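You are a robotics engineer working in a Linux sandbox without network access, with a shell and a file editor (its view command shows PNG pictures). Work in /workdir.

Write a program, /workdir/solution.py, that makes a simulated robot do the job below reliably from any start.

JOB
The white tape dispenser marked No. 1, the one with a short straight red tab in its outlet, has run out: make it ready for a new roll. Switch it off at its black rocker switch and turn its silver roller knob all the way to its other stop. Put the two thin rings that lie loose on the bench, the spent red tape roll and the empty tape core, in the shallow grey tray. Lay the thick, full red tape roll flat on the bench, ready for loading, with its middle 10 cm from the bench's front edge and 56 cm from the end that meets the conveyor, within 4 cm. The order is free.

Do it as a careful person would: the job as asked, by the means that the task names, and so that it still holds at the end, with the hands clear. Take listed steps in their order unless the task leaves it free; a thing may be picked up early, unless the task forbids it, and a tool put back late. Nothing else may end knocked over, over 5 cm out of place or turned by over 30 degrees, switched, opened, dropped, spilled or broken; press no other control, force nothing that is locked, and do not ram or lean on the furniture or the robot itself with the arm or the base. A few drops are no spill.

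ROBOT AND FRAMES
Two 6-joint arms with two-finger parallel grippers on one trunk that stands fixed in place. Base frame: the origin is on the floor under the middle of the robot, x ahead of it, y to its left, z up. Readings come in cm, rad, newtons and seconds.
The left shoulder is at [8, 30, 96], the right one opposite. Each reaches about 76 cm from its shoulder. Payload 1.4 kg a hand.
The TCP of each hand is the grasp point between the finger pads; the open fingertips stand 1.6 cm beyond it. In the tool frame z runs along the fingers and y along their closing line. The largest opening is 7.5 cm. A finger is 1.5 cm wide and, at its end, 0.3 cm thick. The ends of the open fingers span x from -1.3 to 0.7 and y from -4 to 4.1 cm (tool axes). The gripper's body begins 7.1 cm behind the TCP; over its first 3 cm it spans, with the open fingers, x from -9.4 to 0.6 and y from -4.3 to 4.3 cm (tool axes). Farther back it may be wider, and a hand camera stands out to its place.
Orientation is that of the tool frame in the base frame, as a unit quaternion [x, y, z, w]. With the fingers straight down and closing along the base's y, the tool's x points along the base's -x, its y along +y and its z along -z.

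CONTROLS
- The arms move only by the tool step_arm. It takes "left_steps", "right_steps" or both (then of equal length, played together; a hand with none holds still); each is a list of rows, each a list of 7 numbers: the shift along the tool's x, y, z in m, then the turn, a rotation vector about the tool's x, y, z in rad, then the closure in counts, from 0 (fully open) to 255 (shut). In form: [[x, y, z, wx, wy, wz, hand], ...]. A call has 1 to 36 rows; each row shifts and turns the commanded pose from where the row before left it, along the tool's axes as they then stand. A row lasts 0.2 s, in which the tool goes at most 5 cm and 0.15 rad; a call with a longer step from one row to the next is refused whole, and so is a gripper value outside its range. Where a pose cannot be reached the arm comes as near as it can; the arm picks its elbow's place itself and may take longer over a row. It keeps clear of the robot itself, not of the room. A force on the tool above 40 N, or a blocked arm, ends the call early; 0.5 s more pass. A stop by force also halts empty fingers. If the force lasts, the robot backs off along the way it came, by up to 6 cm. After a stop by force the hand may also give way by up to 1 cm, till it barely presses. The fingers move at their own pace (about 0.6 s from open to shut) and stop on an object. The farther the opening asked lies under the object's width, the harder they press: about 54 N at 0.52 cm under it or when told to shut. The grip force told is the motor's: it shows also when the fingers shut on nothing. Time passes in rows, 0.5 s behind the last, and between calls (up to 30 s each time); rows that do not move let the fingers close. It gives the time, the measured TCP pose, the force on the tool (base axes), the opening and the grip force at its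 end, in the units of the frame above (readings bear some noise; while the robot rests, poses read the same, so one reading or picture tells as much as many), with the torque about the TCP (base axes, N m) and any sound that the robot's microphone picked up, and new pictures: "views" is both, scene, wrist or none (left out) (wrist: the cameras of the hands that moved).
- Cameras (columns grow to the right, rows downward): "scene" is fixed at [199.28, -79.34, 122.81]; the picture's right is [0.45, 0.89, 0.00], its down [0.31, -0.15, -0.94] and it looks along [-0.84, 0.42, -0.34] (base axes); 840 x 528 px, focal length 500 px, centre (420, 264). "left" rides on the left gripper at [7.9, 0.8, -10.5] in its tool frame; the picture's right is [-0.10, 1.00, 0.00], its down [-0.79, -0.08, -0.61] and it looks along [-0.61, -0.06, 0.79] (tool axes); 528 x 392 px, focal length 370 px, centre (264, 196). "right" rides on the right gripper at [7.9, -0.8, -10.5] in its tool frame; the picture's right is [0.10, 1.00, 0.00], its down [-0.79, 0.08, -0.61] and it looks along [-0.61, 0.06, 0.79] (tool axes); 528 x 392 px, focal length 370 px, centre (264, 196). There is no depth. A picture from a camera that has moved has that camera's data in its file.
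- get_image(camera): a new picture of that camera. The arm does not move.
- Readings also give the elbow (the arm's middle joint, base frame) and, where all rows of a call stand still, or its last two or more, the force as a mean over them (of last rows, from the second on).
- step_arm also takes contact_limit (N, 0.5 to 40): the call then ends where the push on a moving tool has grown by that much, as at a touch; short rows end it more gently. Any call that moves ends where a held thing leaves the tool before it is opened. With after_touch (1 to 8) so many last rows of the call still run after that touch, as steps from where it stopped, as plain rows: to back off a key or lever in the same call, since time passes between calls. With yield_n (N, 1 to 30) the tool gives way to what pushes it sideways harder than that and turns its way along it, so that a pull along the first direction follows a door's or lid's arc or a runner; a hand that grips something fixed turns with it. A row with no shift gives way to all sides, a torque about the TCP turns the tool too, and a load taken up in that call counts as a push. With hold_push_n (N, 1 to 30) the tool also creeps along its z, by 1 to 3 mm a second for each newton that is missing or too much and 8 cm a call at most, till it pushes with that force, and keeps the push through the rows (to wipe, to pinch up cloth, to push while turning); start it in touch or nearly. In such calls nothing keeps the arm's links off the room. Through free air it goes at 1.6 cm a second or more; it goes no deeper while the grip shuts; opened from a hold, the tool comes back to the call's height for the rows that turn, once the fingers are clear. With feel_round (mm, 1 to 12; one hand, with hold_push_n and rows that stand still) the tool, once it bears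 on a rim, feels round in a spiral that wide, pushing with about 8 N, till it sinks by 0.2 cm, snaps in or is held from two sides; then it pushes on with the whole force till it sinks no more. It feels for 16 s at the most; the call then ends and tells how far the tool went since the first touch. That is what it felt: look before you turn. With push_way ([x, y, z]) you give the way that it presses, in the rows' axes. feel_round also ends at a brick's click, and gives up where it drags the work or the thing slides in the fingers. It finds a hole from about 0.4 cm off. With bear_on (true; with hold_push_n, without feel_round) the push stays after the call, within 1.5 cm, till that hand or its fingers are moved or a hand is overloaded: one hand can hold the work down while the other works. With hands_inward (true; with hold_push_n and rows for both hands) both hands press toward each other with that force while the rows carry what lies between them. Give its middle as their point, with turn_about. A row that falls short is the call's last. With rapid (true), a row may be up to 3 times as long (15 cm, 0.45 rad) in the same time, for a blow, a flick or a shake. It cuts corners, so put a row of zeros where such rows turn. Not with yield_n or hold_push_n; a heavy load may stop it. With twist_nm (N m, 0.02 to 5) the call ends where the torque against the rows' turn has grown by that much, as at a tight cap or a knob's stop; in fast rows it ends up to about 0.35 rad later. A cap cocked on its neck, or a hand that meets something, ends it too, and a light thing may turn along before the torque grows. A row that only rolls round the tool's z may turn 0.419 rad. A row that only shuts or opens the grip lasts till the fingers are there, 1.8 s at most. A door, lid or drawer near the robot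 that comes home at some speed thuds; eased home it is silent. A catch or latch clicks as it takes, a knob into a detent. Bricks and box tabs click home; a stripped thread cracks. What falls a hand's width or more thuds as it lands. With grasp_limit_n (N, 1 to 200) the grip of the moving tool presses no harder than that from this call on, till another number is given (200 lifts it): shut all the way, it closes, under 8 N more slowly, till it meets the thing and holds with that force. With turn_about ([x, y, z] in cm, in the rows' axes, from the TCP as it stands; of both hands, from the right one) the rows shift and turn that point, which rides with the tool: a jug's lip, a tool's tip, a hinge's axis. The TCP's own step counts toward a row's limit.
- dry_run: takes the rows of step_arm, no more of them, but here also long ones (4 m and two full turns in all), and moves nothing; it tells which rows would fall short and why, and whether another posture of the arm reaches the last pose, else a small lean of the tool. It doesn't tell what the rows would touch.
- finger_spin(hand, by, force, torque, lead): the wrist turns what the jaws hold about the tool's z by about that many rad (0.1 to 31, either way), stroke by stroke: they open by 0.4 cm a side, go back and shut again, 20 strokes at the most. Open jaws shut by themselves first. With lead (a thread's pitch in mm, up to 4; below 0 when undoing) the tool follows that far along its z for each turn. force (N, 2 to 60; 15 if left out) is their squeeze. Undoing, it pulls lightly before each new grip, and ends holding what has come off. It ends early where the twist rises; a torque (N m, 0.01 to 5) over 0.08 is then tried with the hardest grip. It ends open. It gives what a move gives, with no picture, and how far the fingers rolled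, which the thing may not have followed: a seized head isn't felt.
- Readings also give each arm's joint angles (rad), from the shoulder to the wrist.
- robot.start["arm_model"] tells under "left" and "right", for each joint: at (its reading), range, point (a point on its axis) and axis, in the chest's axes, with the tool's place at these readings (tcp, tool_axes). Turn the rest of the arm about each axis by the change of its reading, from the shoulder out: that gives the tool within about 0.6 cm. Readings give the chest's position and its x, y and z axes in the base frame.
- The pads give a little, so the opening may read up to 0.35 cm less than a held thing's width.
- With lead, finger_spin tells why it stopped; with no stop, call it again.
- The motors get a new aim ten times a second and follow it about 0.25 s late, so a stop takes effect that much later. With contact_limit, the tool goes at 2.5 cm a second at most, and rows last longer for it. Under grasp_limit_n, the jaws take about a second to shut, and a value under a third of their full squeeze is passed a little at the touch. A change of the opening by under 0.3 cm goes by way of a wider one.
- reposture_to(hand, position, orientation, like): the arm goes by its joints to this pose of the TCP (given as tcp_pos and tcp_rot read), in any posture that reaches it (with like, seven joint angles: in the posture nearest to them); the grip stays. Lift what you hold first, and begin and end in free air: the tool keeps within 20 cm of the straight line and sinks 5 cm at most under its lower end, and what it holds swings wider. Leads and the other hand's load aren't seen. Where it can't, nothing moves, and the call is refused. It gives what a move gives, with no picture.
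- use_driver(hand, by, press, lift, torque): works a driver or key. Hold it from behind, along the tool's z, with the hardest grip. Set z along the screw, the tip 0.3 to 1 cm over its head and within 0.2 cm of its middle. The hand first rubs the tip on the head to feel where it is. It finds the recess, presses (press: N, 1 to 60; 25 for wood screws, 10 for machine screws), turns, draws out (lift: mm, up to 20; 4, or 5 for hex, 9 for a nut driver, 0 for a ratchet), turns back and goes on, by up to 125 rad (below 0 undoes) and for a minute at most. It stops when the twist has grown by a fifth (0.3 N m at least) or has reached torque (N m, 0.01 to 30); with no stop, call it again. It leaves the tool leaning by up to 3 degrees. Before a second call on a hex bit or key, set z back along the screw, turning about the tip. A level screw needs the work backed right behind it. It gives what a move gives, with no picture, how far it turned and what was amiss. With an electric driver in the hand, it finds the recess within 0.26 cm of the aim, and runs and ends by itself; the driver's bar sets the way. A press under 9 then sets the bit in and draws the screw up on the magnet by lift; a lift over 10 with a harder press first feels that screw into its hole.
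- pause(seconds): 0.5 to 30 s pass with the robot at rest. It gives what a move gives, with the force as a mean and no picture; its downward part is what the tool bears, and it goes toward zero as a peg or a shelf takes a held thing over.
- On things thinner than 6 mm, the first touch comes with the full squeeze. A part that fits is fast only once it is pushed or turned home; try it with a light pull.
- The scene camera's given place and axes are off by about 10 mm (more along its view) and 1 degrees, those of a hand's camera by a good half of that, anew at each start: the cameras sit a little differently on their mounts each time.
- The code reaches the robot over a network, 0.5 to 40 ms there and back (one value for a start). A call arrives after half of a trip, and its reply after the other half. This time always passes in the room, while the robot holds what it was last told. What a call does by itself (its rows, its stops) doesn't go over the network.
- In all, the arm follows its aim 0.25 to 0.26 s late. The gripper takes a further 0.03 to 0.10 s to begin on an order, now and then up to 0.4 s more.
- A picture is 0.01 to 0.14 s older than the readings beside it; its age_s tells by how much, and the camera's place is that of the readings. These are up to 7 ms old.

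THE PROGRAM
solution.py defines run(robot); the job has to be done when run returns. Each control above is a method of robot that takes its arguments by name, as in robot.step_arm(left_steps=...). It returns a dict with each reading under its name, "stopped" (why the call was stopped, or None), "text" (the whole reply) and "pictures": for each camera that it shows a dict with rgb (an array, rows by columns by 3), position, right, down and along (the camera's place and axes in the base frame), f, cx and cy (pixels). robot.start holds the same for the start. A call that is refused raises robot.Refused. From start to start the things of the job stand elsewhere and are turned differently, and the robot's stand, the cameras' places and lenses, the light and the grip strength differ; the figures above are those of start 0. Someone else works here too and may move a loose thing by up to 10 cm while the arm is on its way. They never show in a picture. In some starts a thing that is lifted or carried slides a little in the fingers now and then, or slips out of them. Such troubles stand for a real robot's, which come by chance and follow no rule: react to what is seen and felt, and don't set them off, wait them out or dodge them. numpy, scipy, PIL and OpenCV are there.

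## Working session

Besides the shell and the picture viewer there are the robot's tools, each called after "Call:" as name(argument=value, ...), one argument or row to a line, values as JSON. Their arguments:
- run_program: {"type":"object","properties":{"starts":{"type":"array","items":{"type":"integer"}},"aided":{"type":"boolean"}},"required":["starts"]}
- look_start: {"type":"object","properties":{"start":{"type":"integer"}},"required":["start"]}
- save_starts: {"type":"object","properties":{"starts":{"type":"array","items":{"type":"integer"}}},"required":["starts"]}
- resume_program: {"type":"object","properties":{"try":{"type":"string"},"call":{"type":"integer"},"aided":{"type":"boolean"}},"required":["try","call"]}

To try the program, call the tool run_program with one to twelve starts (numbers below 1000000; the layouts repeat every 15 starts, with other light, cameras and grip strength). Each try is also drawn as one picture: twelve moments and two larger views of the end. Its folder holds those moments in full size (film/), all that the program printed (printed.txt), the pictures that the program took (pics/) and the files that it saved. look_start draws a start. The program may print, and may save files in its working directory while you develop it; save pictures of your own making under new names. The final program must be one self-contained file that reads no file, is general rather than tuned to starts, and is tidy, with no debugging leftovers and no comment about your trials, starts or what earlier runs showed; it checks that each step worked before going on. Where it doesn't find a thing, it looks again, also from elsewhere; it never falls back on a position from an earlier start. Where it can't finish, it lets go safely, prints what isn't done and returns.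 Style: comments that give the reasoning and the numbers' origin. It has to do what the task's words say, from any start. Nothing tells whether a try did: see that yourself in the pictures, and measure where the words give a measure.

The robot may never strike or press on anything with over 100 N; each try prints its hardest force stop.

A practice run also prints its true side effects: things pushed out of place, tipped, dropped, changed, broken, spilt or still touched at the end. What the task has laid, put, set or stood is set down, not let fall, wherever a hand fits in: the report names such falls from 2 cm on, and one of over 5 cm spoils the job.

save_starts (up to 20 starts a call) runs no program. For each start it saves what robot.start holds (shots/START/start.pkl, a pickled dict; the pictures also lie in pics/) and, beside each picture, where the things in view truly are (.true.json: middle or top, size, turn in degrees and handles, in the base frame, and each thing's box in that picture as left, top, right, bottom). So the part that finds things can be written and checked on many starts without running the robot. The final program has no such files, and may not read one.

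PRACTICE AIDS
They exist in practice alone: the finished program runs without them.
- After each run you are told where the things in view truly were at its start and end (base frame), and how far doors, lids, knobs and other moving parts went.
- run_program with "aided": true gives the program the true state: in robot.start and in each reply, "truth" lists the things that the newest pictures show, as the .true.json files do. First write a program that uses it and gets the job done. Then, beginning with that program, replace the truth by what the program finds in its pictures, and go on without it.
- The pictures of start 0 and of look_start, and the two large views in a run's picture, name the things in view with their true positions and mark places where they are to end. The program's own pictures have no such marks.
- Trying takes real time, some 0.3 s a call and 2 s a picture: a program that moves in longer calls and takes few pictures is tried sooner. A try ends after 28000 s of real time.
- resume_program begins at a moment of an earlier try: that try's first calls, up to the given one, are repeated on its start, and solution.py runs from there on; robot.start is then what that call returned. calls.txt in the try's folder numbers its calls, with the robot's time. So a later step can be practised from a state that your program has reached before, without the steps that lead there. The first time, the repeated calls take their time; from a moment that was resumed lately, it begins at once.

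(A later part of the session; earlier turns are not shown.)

Call:
run_program(
  starts=[25,23,18,29],
  aided=true,
)

```text
start 25: the program ran to its end; ended at 295 s after 196 calls; force stops 0; side effects: none; picture: runs/011_start25/film.png
truly, at the start (base frame, cm): first dispenser roller knob middle [55.8, -25.3, 94.6], turned to 70.0 degrees (shut -70.0, open 70.0); spent tape roll middle [59.2, -10.7, 79.0], turned 179.0 degrees; waste tray middle [70.0, 9.0, 80.5], turned -90.0 degrees; empty tape core middle [70.4, -8.1, 79.0], turned -78.0 degrees; tape roll middle [63.2, 32.7, 79.0], turned -180.0 degrees; bench dispenser corner top [108.0, -12.0, 78.0], turned -90.0 degrees; tape tab middle [51.1, -25.9, 85.9], its own corners [[48.0, -25.3, 85.6], [48.3, -27.3, 85.6], [54.2, -26.5, 86.0], [53.9, -24.5, 86.0]], 100% lying open; short tape strip middle [52.5, -39.9, 78.8], its own corners [[60.5, -37.9, 74.6], [60.7, -39.9, 74.6], [56.0, -40.5, 86.0], [55.8, -38.5, 86.0]], 56% lying open; second dispenser roller knob middle [57.6, -39.3, 94.6], turned to 70.0 degrees (shut -70.0, open 70.0); first tape dispenser middle [63.3, -25.9, 85.7], turned -82.0 degrees; tape scrap middle [55.5, -49.9, 78.0], its own corners [[53.3, -48.5, 78.1], [52.9, -50.2, 78.1], [57.7, -51.3, 78.0], [58.1, -49.5, 78.0]], 100% lying open; second tape dispenser middle [65.1, -39.9, 85.7], turned -82.0 degrees; first dispenser mode switch middle [69.8, -29.3, 93.9], turned to -7.0 degrees (shut -7.0, open 7.0); first dispenser reel hub middle [71.5, -23.8, 91.0], turned to 0.0 degrees (shut 0.0, open 360.0); second dispenser reel hub middle [73.3, -37.8, 91.0], turned to 0.1 degrees (shut 0.0, open 360.0); second dispenser mode switch middle [71.6,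 -43.3, 93.9], turned to -7.0 degrees (shut -7.0, open 7.0)
truly, at the end (base frame, cm): first dispenser roller knob middle [55.8, -25.3, 94.6], turned to 70.0 degrees (shut -70.0, open 70.0); spent tape roll middle [64.3, 9.3, 79.4], turned -113.0 degrees; waste tray middle [70.0, 9.0, 80.5], turned -90.0 degrees; empty tape core middle [70.4, -8.1, 79.0], turned -78.0 degrees; tape roll middle [63.2, 32.7, 79.0], turned -180.0 degrees; bench dispenser corner top [108.0, -12.0, 78.0], turned -90.0 degrees; tape tab middle [51.1, -25.9, 85.9], its own corners [[48.0, -25.3, 85.6], [48.3, -27.3, 85.6], [54.2, -26.5, 86.0], [53.9, -24.5, 86.0]], 100% lying open; short tape strip middle [52.5, -39.9, 78.8], its own corners [[60.5, -37.9, 74.6], [60.7, -39.9, 74.6], [56.0, -40.5, 86.0], [55.8, -38.5, 86.0]], 56% lying open; first dispenser feed key middle [58.7, -30.7, 93.6], slid to -0.0 (shut 0.0, open 0.2); second dispenser roller knob middle [57.6, -39.3, 94.6], turned to 70.0 degrees (shut -70.0, open 70.0); first dispenser tab length key middle [60.6, -30.5, 93.6], slid to -0.0 (shut 0.0, open 0.2); first dispenser short length key middle [62.5, -30.2, 93.6], slid to -0.0 (shut 0.0, open 0.2); first tape dispenser middle [63.3, -25.9, 85.7], turned -82.0 degrees; first dispenser long length key middle [64.4, -30.0, 93.6], slid to -0.0 (shut 0.0, open 0.2); tape scrap middle [55.5, -49.9, 78.0], its own corners [[53.3, -48.5, 78.1], [52.9, -50.2, 78.1], [57.7, -51.3, 78.0], [58.1, -49.5, 78.0]], 100% lying open; second tape dispenser middle [65.1, -39.9, 85.7], turned -82.0 degrees
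truly, parts that move: first dispenser roller knob turns from -70 (shut) to 70 (open) degrees: 70 at the start, 70 to 70 on the way, 70 at the end; second dispenser roller knob turns from -70 (shut) to 70 (open) degrees: 70 at the start, 70 to 70 on the way, 70 at the end; first dispenser mode switch turns from -7 (shut) to 7 (open) degrees: -7 at the start, -7 to -7 on the way, -7 at the end; first dispenser reel hub turns from 0 (shut) to 360 (open) degrees: 0 at the start, 0 to 0 on the way, 0 at the end; second dispenser reel hub turns from 0 (shut) to 360 (open) degrees: 0.1 at the start, 0.1 to 0.1 on the way, 0.1 at the end; second dispenser mode switch turns from -7 (shut) to 7 (open) degrees: -7 at the start, -7 to -7 on the way, -7 at the end; first dispenser tab length key slides from 0 (shut) to 2 (open) mm: -0 at the start, -0 to -0 on the way, -0 at the end; first dispenser short length key slides from 0 (shut) to 2 (open) mm: -0 at the start, -0 to -0 on the way, -0 at the end
oal [63.63 -8.92 78.74] [62.81 33.09 78.88]
TROUBLE there is no free spot to set it down #137 spen[64.3, 9.3, 79.4]0 empt[70.4, -8.1, 79.0]0 tape[63.2, 32.7, 79.0]0 wast[70.0, 9.0, 80.5]0
== lay_roll
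   survey 3 [70.3   9.12 77.97]0.94/0.82 [70.7  -8.04 78.61]0.90/0.98 [64.81  9.45 78.47]0.88/0.92 [62.85 33.1  78.96]0.88/1.00 -0.00 #147 spen[64.3, 9.3, 79.4]0 empt[70.4, -8.1, 79.0]0 tape[63.2, 32.7, 79.0]0 wast[70.0, 9.0, 80.5]0
   goal [63.63 -8.92 78.74] [62.85 33.1  78.96]
TROUBLE there is no free spot to set it down #148 spen[64.3, 9.3, 79.4]0 empt[70.4, -8.1, 79.0]0 tape[63.2, 32.7, 79.0]0 wast[70.0, 9.0, 80.5]0
== lay_roll
   survey 3 [70.28  9.14 78.01]0.95/0.83 [70.84 -8.06 78.58]0.89/0.97 [64.83  9.53 78.42]0.85/0.92 [62.97 33.   78.91]0.88/1.00 -0.00 #158 spen[64.3, 9.3, 79.4]0 empt[70.4, -8.1, 79.0]0 tape[63.2, 32.7, 79.0]0 wast[70.0, 9.0, 80.5]0
   goal [63.63 -8.92 78.74] [62.97 33.   78.91]
TROUBLE there is no free spot to set it down #159 spen[64.3, 9.3, 79.4]0 empt[70.4, -8.1, 79.0]0 tape[63.2, 32.7, 79.0]0 wast[70.0, 9.0, 80.5]0
== lay_roll
   survey 3 [70.3   9.12 78.01]0.94/0.82 [70.75 -8.03 78.61]0.87/0.99 [64.88  9.48 78.42]0.80/0.92 [62.81 33.16 79.14]0.95/1.00 -0.00 #169 spen[64.3, 9.3, 79.4]0 empt[70.4, -8.1, 79.0]0 tape[63.2, 32.7, 79.0]0 wast[70.0, 9.0, 80.5]0
   goal [63.63 -8.92 78.74] [62.81 33.16 79.14]
TROUBLE there is no free spot to set it down #170 spen[64.3, 9.3, 79.4]0 empt[70.4, -8.1, 79.0]0 tape[63.2, 32.7, 79.0]0 wast[70.0, 9.0, 80.5]0
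== lay_roll
   survey 3 [70.28  9.12 78.03]0.95/0.83 [70.76 -8.02 78.61]0.87/0.99 [64.88  9.46 78.39]0.79/0.92 [62.88 33.13 78.77]0.90/1.00 -0.00 #180 spen[64.3, 9.3, 79.4]0 empt[70.4, -8.1, 79.0]0 tape[63.2, 32.7, 79.0]0 wast[70.0, 9.0, 80.5]0
   goal [63.63 -8.92 78.74] [62.88 33.13 78.77]
TROUBLE there is no free spot to set it down #181 spen[64.3, 9.3, 79.4]0 empt[70.4, -8.1, 79.0]0 tape[63.2, 32.7, 79.0]0 wast[70.0, 9.0, 80.5]0
== lay_roll
   survey 3 [70.27  9.13 78.03]0.94/0.82 [70.94 -8.26 78.61]0.87/1.00 [64.88  9.43 78.37]0.79/0.91 [62.76 33.01 78.93]0.90/1.00 -0.00 #191 spen[64.3, 9.3, 79.4]0 empt[70.4, -8.1, 79.0]0 tape[63.2, 32.7, 79.0]0 wast[70.0, 9.0, 80.5]0
   goal [63.63 -8.92 78.74] [62.76 33.01 78.93]
TROUBLE there is no free spot to set it down #192 spen[64.3, 9.3, 79.4]0 empt[70.4, -8.1, 79.0]0 tape[63.2, 32.7, 79.0]0 wast[70.0, 9.0, 80.5]0
Not done: the full roll is not laid ready (there is no free spot to set it down).
== park
calls 197 time 294.6 real 240 cpu 55

start 23: the program ran to its end; ended at 184 s after 124 calls; force stops 0; side effects: none; picture: runs/011_start23/film.png
truly, at the start (base frame, cm): first dispenser roller knob middle [55.8, -15.3, 94.6], turned to 70.0 degrees (shut -70.0, open 70.0); spent tape roll middle [58.7, 1.7, 79.0], turned -77.0 degrees; waste tray middle [72.9, 18.6, 80.5], turned 92.0 degrees; empty tape core middle [70.0, 1.0, 79.0], turned -90.0 degrees; tape roll middle [63.0, 37.0, 79.0], turned -90.0 degrees; bench dispenser corner top [108.0, -2.0, 78.0], turned -90.0 degrees; short tape strip middle [52.5, -29.9, 78.8], its own corners [[60.5, -27.9, 74.6], [60.7, -29.9, 74.6], [56.0, -30.5, 86.0], [55.8, -28.5, 86.0]], 56% lying open; second dispenser roller knob middle [57.6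, -29.3, 94.6], turned to 70.0 degrees (shut -70.0, open 70.0); tape scrap middle [55.1, -44.6, 78.0], its own corners [[53.4, -44.1, 78.0], [53.9, -46.0, 78.0], [56.9, -45.1, 78.0], [56.3, -43.2, 78.0]], 100% lying open; tape scrap middle [55.2, -47.1, 77.8], its own corners [[53.8, -46.7, 77.0], [53.8, -48.7, 77.3], [57.4, -47.4, 78.0], [56.7, -45.5, 78.0]], 100% lying open; second tape dispenser middle [65.1, -29.9, 85.7], turned -82.0 degrees; first tape dispenser middle [63.3, -15.9, 85.7], turned -82.0 degrees; first dispenser mode switch middle [69.8, -19.3, 93.9], turned to -7.0 degrees (shut -7.0, open 7.0); second dispenser mode switch middle [71.6, -33.3, 93.9], turned to -7.0 degrees (shut -7.0, open 7.0); tape scrap middle [65.7, -47.3, 78.1], its own corners [[62.3, -45.3, 78.0], [61.7, -47.4, 78.0], [69.1, -49.3, 78.0], [69.6, -47.2, 78.0]], 100% lying open; second dispenser reel hub middle [73.3, -27.8, 91.0], turned to 0.1 degrees (shut 0.0, open 360.0)
truly, at the end (base frame, cm): first dispenser power switch middle [56.2, -21.1, 93.9], turned to 7.0 degrees (shut -7.0, open 7.0); first dispenser roller knob middle [55.8, -15.3, 94.6], turned to 70.0 degrees (shut -70.0, open 70.0); spent tape roll middle [65.4, 18.0, 79.4], turned -28.0 degrees; waste tray middle [73.4, 18.5, 80.5], turned 91.0 degrees; empty tape core middle [73.7, 21.6, 79.4], turned -97.0 degrees; tape roll middle [63.5, 0.1, 79.0], turned -97.0 degrees; bench dispenser corner top [108.0, -2.0, 78.0], turned -90.0 degrees; short tape strip middle [52.5, -29.9, 78.8], its own corners [[60.5, -27.9, 74.6], [60.7, -29.9, 74.6], [56.0, -30.5, 86.0], [55.8, -28.5, 86.0]], 56% lying open; tape tab middle [51.1, -15.9, 85.9], its own corners [[48.0, -15.3, 85.6], [48.3, -17.3, 85.6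], [54.2, -16.5, 86.0], [53.9, -14.5, 86.0]], 100% lying open; second dispenser roller knob middle [57.6, -29.3, 94.6], turned to 70.0 degrees (shut -70.0, open 70.0); first dispenser tab length key middle [60.6, -20.5, 93.6], slid to -0.0 (shut 0.0, open 0.2); tape scrap middle [55.1, -44.6, 78.0], its own corners [[53.4, -44.1, 78.0], [53.9, -46.0, 78.0], [56.9, -45.1, 78.0], [56.3, -43.2, 78.0]], 100% lying open; tape scrap middle [55.2, -47.1, 77.8], its own corners [[53.8, -46.7, 77.0], [53.8, -48.7, 77.3], [57.4, -47.4, 78.0], [56.7, -45.5, 78.0]], 100% lying open; second tape dispenser middle [65.1, -29.9, 85.7], turned -82.0 degrees; first tape dispenser middle [63.3, -15.9, 85.7], turned -82.0 degrees; first dispenser mode switch middle [69.8, -19.3, 93.9], turned to -7.0 degrees (shut -7.0, open 7.0)
truly, parts that move: first dispenser roller knob turns from -70 (shut) to 70 (open) degrees: 70 at the start, 70 to 70 on the way, 70 at the end; second dispenser roller knob turns from -70 (shut) to 70 (open) degrees: 70 at the start, 70 to 70 on the way, 70 at the end; first dispenser mode switch turns from -7 (shut) to 7 (open) degrees: -7 at the start, -7 to -7 on the way, -7 at the end; second dispenser mode switch turns from -7 (shut) to 7 (open) degrees: -7 at the start, -7 to -7 on the way, -7 at the end; second dispenser reel hub turns from 0 (shut) to 360 (open) degrees: 0.1 at the start, 0.1 to 0.1 on the way, 0.1 at the end; first dispenser power switch turns from -7 (shut) to 7 (open) degrees: 7 at the start, 7 to 7 on the way, 7 at the end; first dispenser feed key slides from 0 (shut) to 2 (open) mm: -0 at the start, -0 to -0 on the way, -0 at the end; first dispenser tab length key slides from 0 (shut) to 2 (open) mm: -0 at the start, -0 to -0 on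 the way, -0 at the end
h 4.9 12.9 [f-1 p20 a170 s28]
   ring [69.49  0.96 78.54] 0.93 0.56 tip [60.25  5.8  90.58] #50 spen[65.8, 18.1, 79.4]0 empt[70.0, 1.0, 79.0]0 tape[63.0, 37.0, 79.0]0 wast[72.9, 18.6, 80.5]0
   ring [69.66  1.03 78.5 ] 0.98 0.73 tip [62.89  4.52 86.19] #52 spen[65.8, 18.1, 79.4]0 empt[70.0, 1.0, 79.0]0 tape[63.0, 37.0, 79.0]0 wast[72.9, 18.6, 80.5]0
   down [ 0.14 -0.13  0.03] [-0.6  0.3  1.2]
   shut [ 0.57 -0.31 -0.26] [ 6.8 -3.4  2.7] 0.3
   place [73.83 21.62 78.9 ] 7.9 [f-1 p20 a170 s28]
   tray [72.48 18.7  78.36 -0.    0.   -0.02] 1.0 0.25 was [72.41 17.72 78.5 ] #68 spen[65.8, 18.1, 79.4]0 empt[71.6, 21.1, 88.6]30 tape[63.0, 37.0, 79.0]0 wast[72.9, 18.6, 80.5]0
   low [ 0.83 -0.1   0.48] [ 5.4 -0.3  1.7] 0.28 #72 spen[66.1, 18.1, 79.4]0 empt[74.1, 21.6, 81.5]33 tape[63.0, 37.0, 79.0]0 wast[73.4, 18.5, 80.5]0
   survey 3 [72.92 17.67 77.63]0.95/0.83 [74.84 21.04 78.02]0.86/0.87 [62.81 36.82 78.59]0.89/1.00 0.01 #86 spen[65.4, 18.0, 79.4]0 empt[73.7, 21.6, 79.4]0 tape[63.0, 37.0, 79.0]0 wast[73.4, 18.5, 80.5]0
   survey 4 [72.91 17.67 77.61]0.95/0.83 [74.81 21.02 78.04]0.86/0.87 [64.16 17.73 78.58]0.71/0.64 [62.8  36.81 78.6 ]0.89/1.00 0.01 #89 spen[65.4, 18.0, 79.4]0 empt[73.7, 21.6, 79.4]0 tape[63.0, 37.0, 79.0]0 wast[73.4, 18.5, 80.5]0
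== lay_roll
   goal [63.3   1.13 78.5 ] [62.8  36.81 78.6 ]
   pinch 0.2 2.4 [f-1 p40 a230 s0]
   ring [61.91 37.54 78.68] 0.84 0.67 tip [53.67 37.94 89.87] #92 spen[65.4, 18.0, 79.4]0 empt[73.7, 21.6, 79.4]0 tape[63.0, 37.0, 79.0]0 wast[73.4, 18.5, 80.5]0
   ring [62.64 36.95 78.62] 0.73 0.91 tip [55.35 36.67 85.32] #94 spen[65.4, 18.0, 79.4]0 empt[73.7, 21.6, 79.4]0 tape[63.0, 37.0, 79.0]0 wast[73.4, 18.5, 80.5]0
   down [0.38 0.02 0.34] [0.6 1.1 1.4]
   shut [0.39 0.06 0.15] [-2.2 -0.1  1.9] 2.56
   place [63.3   0.13 78.62] 2.2 [f-1 p40 a220 s0]
   low [ 0.43 -0.33  0.32] [ 6.7 -4.2  0.8] 2.56 #108 spen[65.4, 18.0, 79.4]0 empt[73.7, 21.6, 79.4]0 tape[63.5, 0.1, 79.1]0 wast[73.4, 18.5, 80.5]0
   survey 3 [72.93 17.6  77.66]0.91/0.85 [74.81 20.96 78.1 ]0.89/0.83 [63.31 -0.14 78.6 ]0.91/0.75 0.01 #121 spen[65.4, 18.0, 79.4]0 empt[73.7, 21.6, 79.4]0 tape[63.5, 0.1, 79.0]0 wast[73.4, 18.5, 80.5]0
   survey 4 [72.93 17.61 77.67]0.91/0.85 [74.8  20.97 78.1 ]0.89/0.83 [64.04 17.62 78.55]0.69/0.62 [63.3  -0.04 78.58]0.93/0.73 0.01 #123 spen[65.4, 18.0, 79.4]0 empt[73.7, 21.6, 79.4]0 tape[63.5, 0.1, 79.0]0 wast[73.4, 18.5, 80.5]0
   goal [63.3   1.13 78.62] [62.78 -0.65 78.55]
== park
calls 125 time 183.6 real 164 cpu 31

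start 18: the program ran to its end; ended at 197 s after 134 calls; force stops 0; side effects: none; picture: runs/011_start18/film.png
truly, at the start (base frame, cm): first dispenser roller knob middle [45.8, -25.3, 94.6], turned to 70.0 degrees (shut -70.0, open 70.0); spent tape roll middle [48.7, -9.7, 79.0], turned 32.0 degrees; waste tray middle [60.0, 9.0, 80.5], turned -90.0 degrees; empty tape core middle [60.0, -9.0, 79.0], turned -90.0 degrees; tape roll middle [54.2, 29.5, 79.0], turned -89.0 degrees; bench dispenser corner top [98.0, -12.0, 78.0], turned -90.0 degrees; tape tab middle [41.1, -25.9, 85.9], its own corners [[38.0, -25.3, 85.6], [38.3, -27.3, 85.6], [44.2, -26.5, 86.0], [43.9, -24.5, 86.0]], 100% lying open; short tape strip middle [42.5, -39.9, 78.8], its own corners [[50.5, -37.9, 74.6], [50.7, -39.9, 74.6], [46.0, -40.5, 86.0], [45.8, -38.5, 86.0]], 56% lying open; second dispenser roller knob middle [47.6, -39.3, 94.6], turned to 70.0 degrees (shut -70.0, open 70.0); first tape dispenser middle [53.3, -25.9, 85.7], turned -82.0 degrees; tape scrap middle [45.5, -49.9, 78.0], its own corners [[43.3, -48.5, 78.1], [42.9, -50.2, 78.1], [47.7, -51.3, 78.0], [48.1, -49.5, 78.0]], 100% lying open; second tape dispenser middle [55.1, -39.9, 85.7], turned -82.0 degrees; first dispenser mode switch middle [59.8, -29.3, 93.9], turned to -7.0 degrees (shut -7.0, open 7.0); cable clip box middle [71.5, 30.4, 86.4], turned -89.0 degrees; first dispenser reel hub middle [61.5, -23.8, 91.0], turned to 0.0 degrees (shut 0.0, open 360.0); cloudy plastic tub middle [71.5, 30.5, 83.5], turned -90.0 degrees
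truly, at the end (base frame, cm): first dispenser power switch middle [46.2, -31.1, 93.9], turned to 7.0 degrees (shut -7.0, open 7.0); first dispenser roller knob middle [45.8, -25.3, 94.6], turned to 70.0 degrees (shut -70.0, open 70.0); spent tape roll middle [55.6, 9.0, 79.4], turned 65.0 degrees; waste tray middle [60.0, 8.9, 80.5], turned -90.0 degrees; empty tape core middle [67.1, 12.4, 79.4], turned -79.0 degrees; tape roll middle [53.9, -9.8, 79.0], turned -103.0 degrees; bench dispenser corner top [98.0, -12.0, 78.0], turned -90.0 degrees; tape tab middle [41.1, -25.9, 85.9], its own corners [[38.0, -25.3, 85.6], [38.3, -27.3, 85.6], [44.2, -26.5, 86.0], [43.9, -24.5, 86.0]], 100% lying open; short tape strip middle [42.5, -39.9, 78.8], its own corners [[50.5, -37.9, 74.6], [50.7, -39.9, 74.6], [46.0, -40.5, 86.0], [45.8, -38.5, 86.0]], 56% lying open; second dispenser roller knob middle [47.6, -39.3, 94.6], turned to 70.0 degrees (shut -70.0, open 70.0); first tape dispenser middle [53.3, -25.9, 85.7], turned -82.0 degrees; second dispenser power switch middle [48.0, -45.1, 93.9], turned to 7.0 degrees (shut -7.0, open 7.0); tape scrap middle [45.5, -49.9, 78.0], its own corners [[43.3, -48.5, 78.1], [42.9, -50.2, 78.1], [47.7, -51.3, 78.0], [48.1, -49.5, 78.0]], 100% lying open; second tape dispenser middle [55.1, -39.9, 85.7], turned -82.0 degrees; first dispenser mode switch middle [59.8, -29.3, 93.9], turned to -7.0 degrees (shut -7.0, open 7.0); tape scrap middle [45.1, -54.6, 78.0], its own corners [[43.4, -54.1, 78.0], [43.9, -56.0, 78.0], [46.9, -55.1, 78.0], [46.3, -53.2, 78.0]], 100% lying open
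truly, parts that move: first dispenser roller knob turns from -70 (shut) to 70 (open) degrees: 70 at the start, 70 to 70 on the way, 70 at the end; second dispenser roller knob turns from -70 (shut) to 70 (open) degrees: 70 at the start, 70 to 70 on the way, 70 at the end; first dispenser mode switch turns from -7 (shut) to 7 (open) degrees: -7 at the start, -7 to -7 on the way, -7 at the end; first dispenser reel hub turns from 0 (shut) to 360 (open) degrees: 0 at the start, 0 to 0 on the way, 0 at the end; second dispenser reel hub turns from 0 (shut) to 360 (open) degrees: 0.1 at the start, 0.1 to 0.1 on the way, 0.1 at the end; second dispenser mode switch turns from -7 (shut) to 7 (open) degrees: -7 at the start, -7 to -7 on the way, -7 at the end; first dispenser long length key slides from 0 (shut) to 2 (open) mm: -0 at the start, -0 to -0 on the way, -0 at the end; second dispenser power switch turns from -7 (shut) to 7 (open) degrees: 7 at the start, 7 to 7 on the way, 7 at the end
3]17 tape[54.2, 29.5, 79.0]0 wast[60.0, 9.0, 80.5]0
   low [ 0.06 -0.18  0.39] [-11.1   1.7   3.5] 0.27 #64 spen[55.6, 9.0, 79.4]0 empt[66.9, 12.5, 80.5]17 tape[54.2, 29.5, 79.0]0 wast[60.0, 9.0, 80.5]0
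   survey 3 [59.97  9.45 77.62]1.00/0.90 [56.31  9.13 78.1 ]0.96/1.00 [67.93 12.56 77.03]0.84/0.87 [54.73 29.52 78.23]0.90/1.00 0.01 #77 spen[55.6, 9.0, 79.4]0 empt[67.1, 12.4, 79.4]0 tape[54.2, 29.5, 79.0]0 wast[60.0, 8.9, 80.5]0
== lay_roll
   goal [53.94 -8.99 77.65] [54.73 29.52 78.23]
   pinch 0.2 0.4 [f-1 p40 a230 s0]
   ring [53.65 29.65 77.95] 0.88 0.79 tip [45.61 30.8  88.34] #80 spen[55.6, 9.0, 79.4]0 empt[67.1, 12.4, 79.4]0 tape[54.2, 29.5, 79.0]0 wast[60.0, 8.9, 80.5]0
   ring [53.94 29.17 77.77] 0.77 0.91 tip [47.06 28.89 84.31] #82 spen[55.6, 9.0, 79.4]0 empt[67.1, 12.4, 79.4]0 tape[54.2, 29.5, 79.0]0 wast[60.0, 8.9, 80.5]0
   down [ 0.44 -0.03  0.11] [ 0.1 -0.2  1.8]
   shut [ 0.3  -0.14 -0.03] [-1.6  0.2  2. ] 2.54
   stop: stopped in row 1 (left hand): the held thing left the tool; the commanded pose is now the measured one [50.57 25.31 84.27] [-0.9  0.1  0.4]
TROUBLE the left arm was stopped on its way #91 spen[55.6, 9.0, 79.4]0 empt[67.1, 12.4, 79.4]0 tape[52.3, 29.5, 79.0]0 wast[60.0, 8.9, 80.5]0
== lay_roll
   survey 3 [59.96  9.43 77.62]1.00/0.87 [56.36  9.24 78.26]0.98/1.00 [67.82 12.45 77.16]0.85/0.92 [52.87 29.73 78.39]0.88/1.00 0.01 #101 spen[55.6, 9.0, 79.4]0 empt[67.1, 12.4, 79.4]0 tape[52.3, 29.5, 79.0]0 wast[60.0, 8.9, 80.5]0
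   goal [53.94 -8.99 77.77] [52.87 29.73 78.39]
   pinch 0.2 0.4 [f-1 p40 a240 s0]
   ring [51.8  29.43 77.91] 0.83 0.83 tip [43.59 28.99 87.39] #104 spen[55.6, 9.0, 79.4]0 empt[67.1, 12.4, 79.4]0 tape[52.3, 29.5, 79.0]0 wast[60.0, 8.9, 80.5]0
   ring [51.83 29.32 77.77] 0.83 0.84 tip [45.58 27.43 85.01] #106 spen[55.6, 9.0, 79.4]0 empt[67.1, 12.4, 79.4]0 tape[52.3, 29.5, 79.0]0 wast[60.0, 8.9, 80.5]0
   down [ 0.42 -0.03  0.13] [-0.4  0.8  1.4]
   shut [0.43 0.01 0.12] [-1.5  0.6  1.8] 2.45
   place [53.94 -8.99 77.77] 0.2 [f-1 p40 a220 s0]
   low [ 0.3  -0.31  0.3 ] [-2.3  2.4  1.8] 2.45 #120 spen[55.6, 9.0, 79.4]0 empt[67.1, 12.4, 79.4]0 tape[53.9, -9.8, 79.0]0 wast[60.0, 8.9, 80.5]0
   survey 3 [59.96  9.42 77.61]0.95/0.89 [56.28  9.15 78.22]0.96/1.00 [67.87 12.54 77.23]0.81/0.88 [53.95 -9.84 78.1 ]0.76/0.96 0.01 #133 spen[55.6, 9.0, 79.4]0 empt[67.1, 12.4, 79.4]0 tape[53.9, -9.8, 79.0]0 wast[60.0, 8.9, 80.5]0
   goal [53.94 -8.99 77.77] [54.1  -9.41 78.28]
== park
calls 135 time 196.8 real 169 cpu 29

start 29: the program ran to its end; ended at 404 s after 200 calls; force stops 0; side effects: none; picture: runs/011_start29/film.png
truly, at the start (base frame, cm): first dispenser roller knob middle [45.8, -20.3, 94.6], turned to 70.0 degrees (shut -70.0, open 70.0); spent tape roll middle [47.9, -5.5, 79.0], turned 96.0 degrees; waste tray middle [58.6, 16.1, 80.5], turned -91.0 degrees; empty tape core middle [60.0, -4.0, 79.0], turned -90.0 degrees; tape roll middle [49.2, 41.7, 79.0], turned -7.0 degrees; bench dispenser corner top [98.0, -7.0, 78.0], turned -90.0 degrees; short tape strip middle [42.5, -34.9, 78.8], its own corners [[50.5, -32.9, 74.6], [50.7, -34.9, 74.6], [46.0, -35.5, 86.0], [45.8, -33.5, 86.0]], 56% lying open; second dispenser roller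 knob middle [47.6, -34.3, 94.6], turned to 70.0 degrees (shut -70.0, open 70.0); tape scrap middle [45.5, -44.9, 78.0], its own corners [[43.3, -43.5, 78.1], [42.9, -45.2, 78.1], [47.7, -46.3, 78.0], [48.1, -44.5, 78.0]], 100% lying open; first tape dispenser middle [53.3, -20.9, 85.7], turned -82.0 degrees; second tape dispenser middle [55.1, -34.9, 85.7], turned -82.0 degrees; tape scrap middle [45.1, -49.6, 78.0], its own corners [[43.4, -49.1, 78.0], [43.9, -51.0, 78.0], [46.9, -50.1, 78.0], [46.3, -48.2, 78.0]], 100% lying open; first dispenser mode switch middle [59.8, -24.3, 93.9], turned to -7.0 degrees (shut -7.0, open 7.0); cable clip box middle [71.5, 35.4, 86.4], turned -89.0 degrees; second dispenser mode switch middle [61.6, -38.3, 93.9], turned to -7.0 degrees (shut -7.0, open 7.0); cable clip box middle [71.5, 35.6, 83.2], turned -91.0 degrees
truly, at the end (base frame, cm): first dispenser roller knob middle [45.8, -20.3, 94.6], turned to 70.0 degrees (shut -70.0, open 70.0); spent tape roll middle [54.4, 16.6, 79.4], turned 133.0 degrees; waste tray middle [58.6, 16.1, 80.5], turned -91.0 degrees; empty tape core middle [64.6, 16.3, 79.4], turned -96.0 degrees; tape roll middle [53.9, -3.9, 79.0], turned -7.0 degrees; bench dispenser corner top [98.0, -7.0, 78.0], turned -90.0 degrees; short tape strip middle [42.5, -34.9, 78.8], its own corners [[50.5, -32.9, 74.6], [50.7, -34.9, 74.6], [46.0, -35.5, 86.0], [45.8, -33.5, 86.0]], 56% lying open; second dispenser roller knob middle [47.6, -34.3, 94.6], turned to 70.0 degrees (shut -70.0, open 70.0); first dispenser feed key middle [48.7, -25.7, 93.6], slid to -0.0 (shut 0.0, open 0.2); first dispenser tab length key middle [50.6, -25.5, 93.6], slid to -0.0 (shut 0.0, open 0.2); first dispenser short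 length key middle [52.5, -25.2, 93.6], slid to -0.0 (shut 0.0, open 0.2); tape scrap middle [45.5, -44.9, 78.0], its own corners [[43.3, -43.5, 78.1], [42.9, -45.2, 78.1], [47.7, -46.3, 78.0], [48.1, -44.5, 78.0]], 100% lying open; first tape dispenser middle [53.3, -20.9, 85.7], turned -82.0 degrees; first dispenser long length key middle [54.4, -25.0, 93.6], slid to -0.0 (shut 0.0, open 0.2); second tape dispenser middle [55.1, -34.9, 85.7], turned -82.0 degrees; tape scrap middle [45.1, -49.6, 78.0], its own corners [[43.4, -49.1, 78.0], [43.9, -51.0, 78.0], [46.9, -50.1, 78.0], [46.3, -48.2, 78.0]], 100% lying open
truly, parts that move: first dispenser roller knob turns from -70 (shut) to 70 (open) degrees: 70 at the start, 70 to 70 on the way, 70 at the end; second dispenser roller knob turns from -70 (shut) to 70 (open) degrees: 70 at the start, 70 to 70 on the way, 70 at the end; first dispenser mode switch turns from -7 (shut) to 7 (open) degrees: -7 at the start, -7 to -7 on the way, -7 at the end; second dispenser mode switch turns from -7 (shut) to 7 (open) degrees: -7 at the start, -7 to -7 on the way, -7 at the end; second dispenser reel hub turns from 0 (shut) to 360 (open) degrees: 0.1 at the start, 0.1 to 0.1 on the way, 0.1 at the end; first dispenser reel hub turns from 0 (shut) to 360 (open) degrees: 0 at the start, 0 to 0 on the way, 0 at the end; first dispenser tab length key slides from 0 (shut) to 2 (open) mm: -0 at the start, -0 to -0 on the way, -0 at the end; first dispenser short length key slides from 0 (shut) to 2 (open) mm: -0 at the start, -0 to -0 on the way, -0 at the end
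, 16.3, 79.4]0 tape[53.6, 45.1, 79.0]0 wast[58.6, 16.1, 80.5]0
   survey 7 [58.91 16.96 77.7 ]0.99/0.85 [54.52 16.23 78.49]0.83/1.00 [53.69 45.33 78.71]0.89/0.80 -0.00 #152 spen[54.4, 16.6, 79.4]0 empt[64.6, 16.3, 79.4]0 tape[53.6, 45.1, 79.0]0 wast[58.6, 16.1, 80.5]0
   survey 8 [58.91 16.96 77.71]0.99/0.85 [54.51 16.22 78.47]0.84/1.00 [53.69 45.33 78.71]0.89/0.80 -0.00 #155 spen[54.4, 16.6, 79.4]0 empt[64.6, 16.3, 79.4]0 tape[53.6, 45.1, 79.0]0 wast[58.6, 16.1, 80.5]0
   goal [54.   -4.   78.08] [53.96 45.73 78.64]
   pinch 0.0 0.1 [f1 p30 a110 s0]
   ring [53.54 45.44 78.55] 0.82 0.87 tip [46.28 47.97 89.72] #158 spen[54.4, 16.6, 79.4]0 empt[64.6, 16.3, 79.4]0 tape[53.6, 45.1, 79.0]0 wast[58.6, 16.1, 80.5]0
   ring [53.21 45.23 78.13] 0.76 0.89 tip [48.46 48.95 85.84] #160 spen[54.4, 16.6, 79.4]0 empt[64.6, 16.3, 79.4]0 tape[53.6, 45.1, 79.0]0 wast[58.6, 16.1, 80.5]0
   down [0.65 0.47 0.2 ] [-0.4  0.4  1.8]
   shut [0.66 0.39 0.11] [-0.4  0.2  1.7] 2.5
   place [54.   -4.   78.13] 0.1 [f1 p30 a110 s0]
   low [ 0.37 -0.31  0.52] [ 5.9 -4.   4.1] 2.5 #174 spen[54.4, 16.6, 79.4]0 empt[64.6, 16.3, 79.4]0 tape[54.2, -4.1, 79.1]1 wast[58.6, 16.1, 80.5]0
   survey 3 [58.96 17.11 77.51]0.95/0.85 [54.95 17.21 78.17]0.88/0.78 [54.5  -3.8  78.54]0.90/1.00 -0.00 #187 spen[54.4, 16.6, 79.4]0 empt[64.6, 16.3, 79.4]0 tape[53.9, -3.9, 79.0]0 wast[58.6, 16.1, 80.5]0
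   survey 4 [58.96 17.11 77.5 ]0.95/0.85 [54.95 17.21 78.17]0.88/0.78 [54.51 -3.81 78.55]0.89/1.00 -0.00 #189 spen[54.4, 16.6, 79.4]0 empt[64.6, 16.3, 79.4]0 tape[53.9, -3.9, 79.0]0 wast[58.6, 16.1, 80.5]0
   survey 5 [58.96 17.11 77.5 ]0.95/0.85 [54.95 17.21 78.18]0.88/0.78 [54.53 -3.78 78.54]0.90/1.00 -0.00 #192 spen[54.4, 16.6, 79.4]0 empt[64.6, 16.3, 79.4]0 tape[53.9, -3.9, 79.0]0 wast[58.6, 16.1, 80.5]0
   survey 6 [58.96 17.11 77.5 ]0.95/0.85 [54.95 17.21 78.17]0.88/0.78 [54.48 -3.82 78.53]0.90/1.00 -0.00 #194 spen[54.4, 16.6, 79.4]0 empt[64.6, 16.3, 79.4]0 tape[53.9, -3.9, 79.0]0 wast[58.6, 16.1, 80.5]0
   survey 7 [58.96 17.11 77.5 ]0.95/0.85 [54.95 17.21 78.17]0.88/0.78 [54.5  -3.79 78.51]0.90/1.00 -0.00 #196 spen[54.4, 16.6, 79.4]0 empt[64.6, 16.3, 79.4]0 tape[53.9, -3.9, 79.0]0 wast[58.6, 16.1, 80.5]0
   survey 8 [58.96 17.11 77.5 ]0.95/0.85 [54.42 16.66 78.35]0.82/0.98 [54.51 -3.8  78.55]0.89/1.00 -0.00 #199 spen[54.4, 16.6, 79.4]0 empt[64.6, 16.3, 79.4]0 tape[53.9, -3.9, 79.0]0 wast[58.6, 16.1, 80.5]0
   goal [54.   -4.   78.13] [54.54 -3.75 78.77]
== park
calls 201 time 403.8 real 383 cpu 131
```

```bash
cd /workdir/runs; sed -n 1,22p 011_start25/printed.txt | cut -c1-200; echo; grep -n "TROUBLE\|pinch\|place\|yaw\|stop\|tray \|mount" 011_start29/printed.txt | cut -c1-170 | head -24; echo; grep "TROUBLE\|pinch\|place\|yaw\|stop\|tray \|mount" 011_start18/printed.txt 011_start23/printed.txt -h| cut -c1-150; cd ../dev; python view.py 011_start29 '187lay_,18[3-5]lay_,189lay_,19[2-9]lay_' 4 0.75
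```

```text
== clear_rings
   mount left [-0.38  0.39  0.37] 0.9230312
   front 0.92 [53.38 31.95 78.  ] [ 1.   -0.05  0.  ]
   front 0.99 [53.46  9.91 78.  ] [ 1.   -0.05  0.  ]
   front 0.91 [52.8 -8.6 78. ] [ 1.   -0.03  0.  ]
   yaw [0.06 0.06 0.04] (array([ 53.69, -15.96,  78.  ]), array([1.  , 0.01, 0.  ]))
   survey 3 [70.65  8.19 77.25]0.92/0.78 [ 59.45 -11.09  78.66]0.94/1.00 [71.32 -8.62 77.98]0.93/0.90 [63.25 33.03 78.61]0.87/1.00 0.01 #8 spen[59.2, -10.7, 79.0]0 empt[70.4, -8.1, 79.0]0 tape[63.2, 3
   pinch 1.1 3.7 [f-1 p40 a200 s14]
   ring [ 59.37 -10.73  78.89] 0.96 0.7 tip [51.04 -6.17 88.74] #11 spen[59.2, -10.7, 79.0]0 empt[70.4, -8.1, 79.0]0 tape[63.2, 32.7, 79.0]0 wast[70.0, 9.0, 80.5]0
   ring [ 59.28 -11.28  78.74] 0.83 0.93 tip [52.76 -7.9  85.25] #13 spen[59.2, -10.7, 79.0]0 empt[70.4, -8.1, 79.0]0 tape[63.2, 32.7, 79.0]0 wast[70.0, 9.0, 80.5]0
   down [-0.04  0.03 -0.08] [-2.8  1.8  3.2]
   shut [ 0.2  -0.22 -0.12] [-6.3  4.5  2.9] 0.37
   place [64.74  8.12 79.14] 5.5 [f-1 p40 a270 s0]
   tray [70.63  9.39 78.57  0.02 -0.01 -0.  ] 0.68 0.2 was [70.65  8.19 78.74] #27 spen[62.9, 8.5, 87.9]1 empt[70.4, -8.1, 79.0]0 tape[63.2, 32.7, 79.0]0 wast[70.0, 9.0, 80.5]0
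   tray again [70.23  9.1  78.09  0.01  0.01  0.  ] 0.98 0.5 #29 spen[56.3, 17.1, 91.4]22 empt[70.4, -8.1, 79.0]0 tape[63.2, 32.7, 79.0]0 wast[70.0, 9.0, 80.5]0
   place [64.32  9.07 79.14] 5.8 [f-1 p40 a270 s0]
   tray [70.22  9.37 78.69  0.01 -0.   -0.  ] 0.68 0.2 was [70.23  9.1  78.74] #31 spen[63.2, 10.0, 87.5]1 empt[70.4, -8.1, 79.0]0 tape[63.2, 32.7, 79.0]0 wast[70.0, 9.0, 80.5]0
   low [-0.01  0.04 -0.09] [-8.1  4.4  2.7] 0.38 #35 spen[64.3, 9.3, 79.4]0 empt[70.4, -8.1, 79.0]0 tape[63.2, 32.7, 79.0]0 wast[70.0, 9.0, 80.5]0
   survey 3 [70.26  9.08 78.04]0.94/0.81 [70.89 -8.16 78.58]0.89/0.98 [64.81  9.45 78.47]0.84/0.92 [62.85 33.1  78.85]0.91/1.00 -0.00 #48 spen[64.3, 9.3, 79.4]0 empt[70.4, -8.1, 79.0]0 tape[63.2, 32.7
TROUBLE there is no way to take hold of it and set it down #49 spen[64.3, 9.3, 79.4]0 empt[70.4, -8.1, 79.0]0 tape[63.2, 32.7, 79.0]0 wast[70.0, 9.0, 80.5]0
== clear_rings
   survey 3 [70.28  9.12 78.03]0.94/0.82 [70.77 -8.02 78.61]0.89/0.97 [64.91  9.46 78.39]0.82/0.92 [62.76 33.13 78.99]0.90/1.00 -0.00 #59 spen[64.3, 9.3, 79.4]0 empt[70.4, -8.1, 79.0]0 tape[63.2, 32.7

2:   mount left [-0.    0.27 -1.01] 0.98321843
6:   yaw [-0.02 -0.02 -0.19] (array([ 44.  , -17.46,  78.  ]), array([ 1., -0.,  0.]))
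8:   pinch 0.0 0.0 [f-1 p30 a210 s0]
13:   place [54.52 17.2  79.17] 0.1 [f-1 p30 a250 s0]
14:   tray [58.94 16.9  78.82  0.    0.    0.  ] 0.0 0.0 was [58.95 17.2  78.77] #24 spen[54.3, 16.6, 88.5]0 empt[60.0, -4.0, 79.0]0 tape[49.2, 41.7, 79.0]0 wast[58.6, 16
15:   tray again [58.88 16.23 78.06  0.01 -0.01  0.  ] 1.0 0.41 #26 spen[49.0, 23.3, 90.8]14 empt[60.0, -4.0, 79.0]0 tape[49.2, 41.7, 79.0]0 wast[58.6, 16.1, 80.5]0
16:   place [54.45 16.2  79.17] 0.1 [f-1 p30 a250 s0]
17:   tray [58.88 16.49 78.72 -0.01 -0.   -0.  ] 0.82 0.15 was [58.88 16.23 78.77] #29 spen[54.7, 16.8, 89.0]1 empt[60.0, -4.0, 79.0]0 tape[49.2, 41.7, 79.0]0 wast[58.6, 
20:   pinch 1.2 1.3 [f1 p30 a120 s14]
25:   place [64.83 17.13 78.7 ] 0.1 [f1 p30 a110 s0]
26:   tray [58.93 17.12 78.3   0.    0.    0.  ] 0.0 0.0 was [58.93 17.12 78.3 ] #62 spen[54.4, 16.6, 79.4]0 empt[63.3, 17.4, 88.4]3 tape[49.2, 41.7, 79.0]0 wast[58.6, 16
27:   tray again [58.84 15.91 78.03  0.   -0.01 -0.  ] 1.0 0.44 #64 spen[54.4, 16.6, 79.4]0 empt[47.8, 16.0, 90.6]13 tape[49.2, 41.7, 79.0]0 wast[58.6, 16.1, 80.5]0
28:   place [64.75 15.93 78.7 ] 0.1 [f1 p30 a110 s0]
29:   tray [58.83 15.71 78.27  0.01 -0.01  0.  ] 0.59 0.25 was [58.84 15.91 78.3 ] #66 spen[54.4, 16.6, 79.4]0 empt[62.5, 15.8, 87.6]1 tape[49.2, 41.7, 79.0]0 wast[58.6, 
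37:TROUBLE not both thin rings are to be seen in the tray #93 spen[54.4, 16.6, 79.4]0 empt[64.6, 16.3, 79.4]0 tape[49.2, 41.7, 79.0]0 wast[58.6, 16.1, 80.5]0
45:TROUBLE not both thin rings are to be seen in the tray #114 spen[54.4, 16.6, 79.4]0 empt[64.6, 16.3, 79.4]0 tape[49.2, 41.7, 79.0]0 wast[58.6, 16.1, 80.5]0
51:   pinch 0.0 0.1 [f1 p30 a110 s0]
55:TROUBLE a finger came down on something #133 spen[54.4, 16.6, 79.4]0 empt[64.6, 16.3, 79.4]0 tape[54.1, 45.5, 79.0]0 wast[58.6, 16.1, 80.5]0
64:   pinch 0.0 0.1 [f1 p30 a110 s0]
69:   place [54.   -4.   78.13] 0.1 [f1 p30 a110 s0]

   mount left [ 0.19  0.46 -1.09] 0.9680945
   yaw [-0.03 -0.03 -0.09] (array([ 43.95, -18.04,  78.  ]), array([1., 0., 0.]))
   pinch 0.0 1.0 [f-1 p30 a220 s0]
   place [55.56  9.47 78.58] 1.0 [f-1 p30 a240 s0]
   tray [59.98  9.5  78.18  0.01  0.    0.  ] 0.0 0.0 was [59.98  9.5  78.18] #24 spen[55.3, 9.0, 87.7]2 empt[60.0, -9.0, 79.0]0 tape[54.2, 29.5, 79.0
   tray again [60.17  9.46 78.03  0.02 -0.02 -0.01] 0.95 0.38 #26 spen[51.2, 16.4, 90.8]13 empt[60.0, -9.0, 79.0]0 tape[54.2, 29.5, 79.0]0 wast[60.0, 
   place [55.75  9.37 78.58] 1.0 [f-1 p30 a250 s0]
   tray [60.17  9.46 78.18  0.02  0.    0.  ] 0.0 0.0 was [60.17  9.46 78.18] #28 spen[55.9, 9.0, 88.8]2 empt[60.0, -9.0, 79.0]0 tape[54.2, 29.5, 79.0
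   pinch 2.4 4.7 [f-1 p30 a180 s21]
   place [67.31 13.37 78.05] 2.4 [f-1 p30 a190 s14]
   tray [59.74  9.12 77.72  0.01 -0.   -0.01] 1.0 0.18 was [59.96  9.43 77.65] #61 spen[55.6, 9.0, 79.4]0 empt[65.8, 13.2, 89.3]17 tape[54.2, 29.5, 79
   pinch 0.2 0.4 [f-1 p40 a230 s0]
   stop: stopped in row 1 (left hand): the held thing left the tool; the commanded pose is now the measured one [50.57 25.31 84.27] [-0.9  0.1  0.4]
TROUBLE the left arm was stopped on its way #91 spen[55.6, 9.0, 79.4]0 empt[67.1, 12.4, 79.4]0 tape[52.3, 29.5, 79.0]0 wast[60.0, 8.9, 80.5]0
   pinch 0.2 0.4 [f-1 p40 a240 s0]
   place [53.94 -8.99 77.77] 0.2 [f-1 p40 a220 s0]
   mount left [-0.07 -0.17  0.19] 0.9201197
   yaw [-0.04  0.01 -0.06] (array([ 53.5, -14.8,  78. ]), array([1.  , 0.01, 0.  ]))
   pinch 0.0 3.1 [f-1 p30 a220 s0]
   place [64.97 17.68 79.38] 4.7 [f-1 p30 a260 s0]
   tray [72.35 17.8  78.98  0.02  0.    0.  ] 0.0 0.0 was [72.35 17.8  78.98] #27 spen[63.5, 17.5, 89.3]2 empt[70.0, 1.0, 79.0]0 tape[63.0, 37.0, 79.0
   tray again [72.96 18.47 78.09  0.03 -0.    0.  ] 0.98 0.47 #29 spen[58.0, 24.3, 91.6]13 empt[70.0, 1.0, 79.0]0 tape[63.0, 37.0, 79.0]0 wast[72.9, 1
   place [65.58 18.28 79.38] 5.6 [f-1 p30 a260 s0]
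   tray [73.07 18.24 78.36  0.    0.   -0.01] 0.95 0.19 was [72.96 18.47 78.98] #31 spen[63.5, 18.9, 88.5]1 empt[70.0, 1.0, 79.0]0 tape[63.0, 37.0, 79
   pinch 4.9 12.9 [f-1 p20 a170 s28]
   place [73.83 21.62 78.9 ] 7.9 [f-1 p20 a170 s28]
   tray [72.48 18.7  78.36 -0.    0.   -0.02] 1.0 0.25 was [72.41 17.72 78.5 ] #68 spen[65.8, 18.1, 79.4]0 empt[71.6, 21.1, 88.6]30 tape[63.0, 37.0, 7
   pinch 0.2 2.4 [f-1 p40 a230 s0]
   place [63.3   0.13 78.62] 2.2 [f-1 p40 a220 s0]
```

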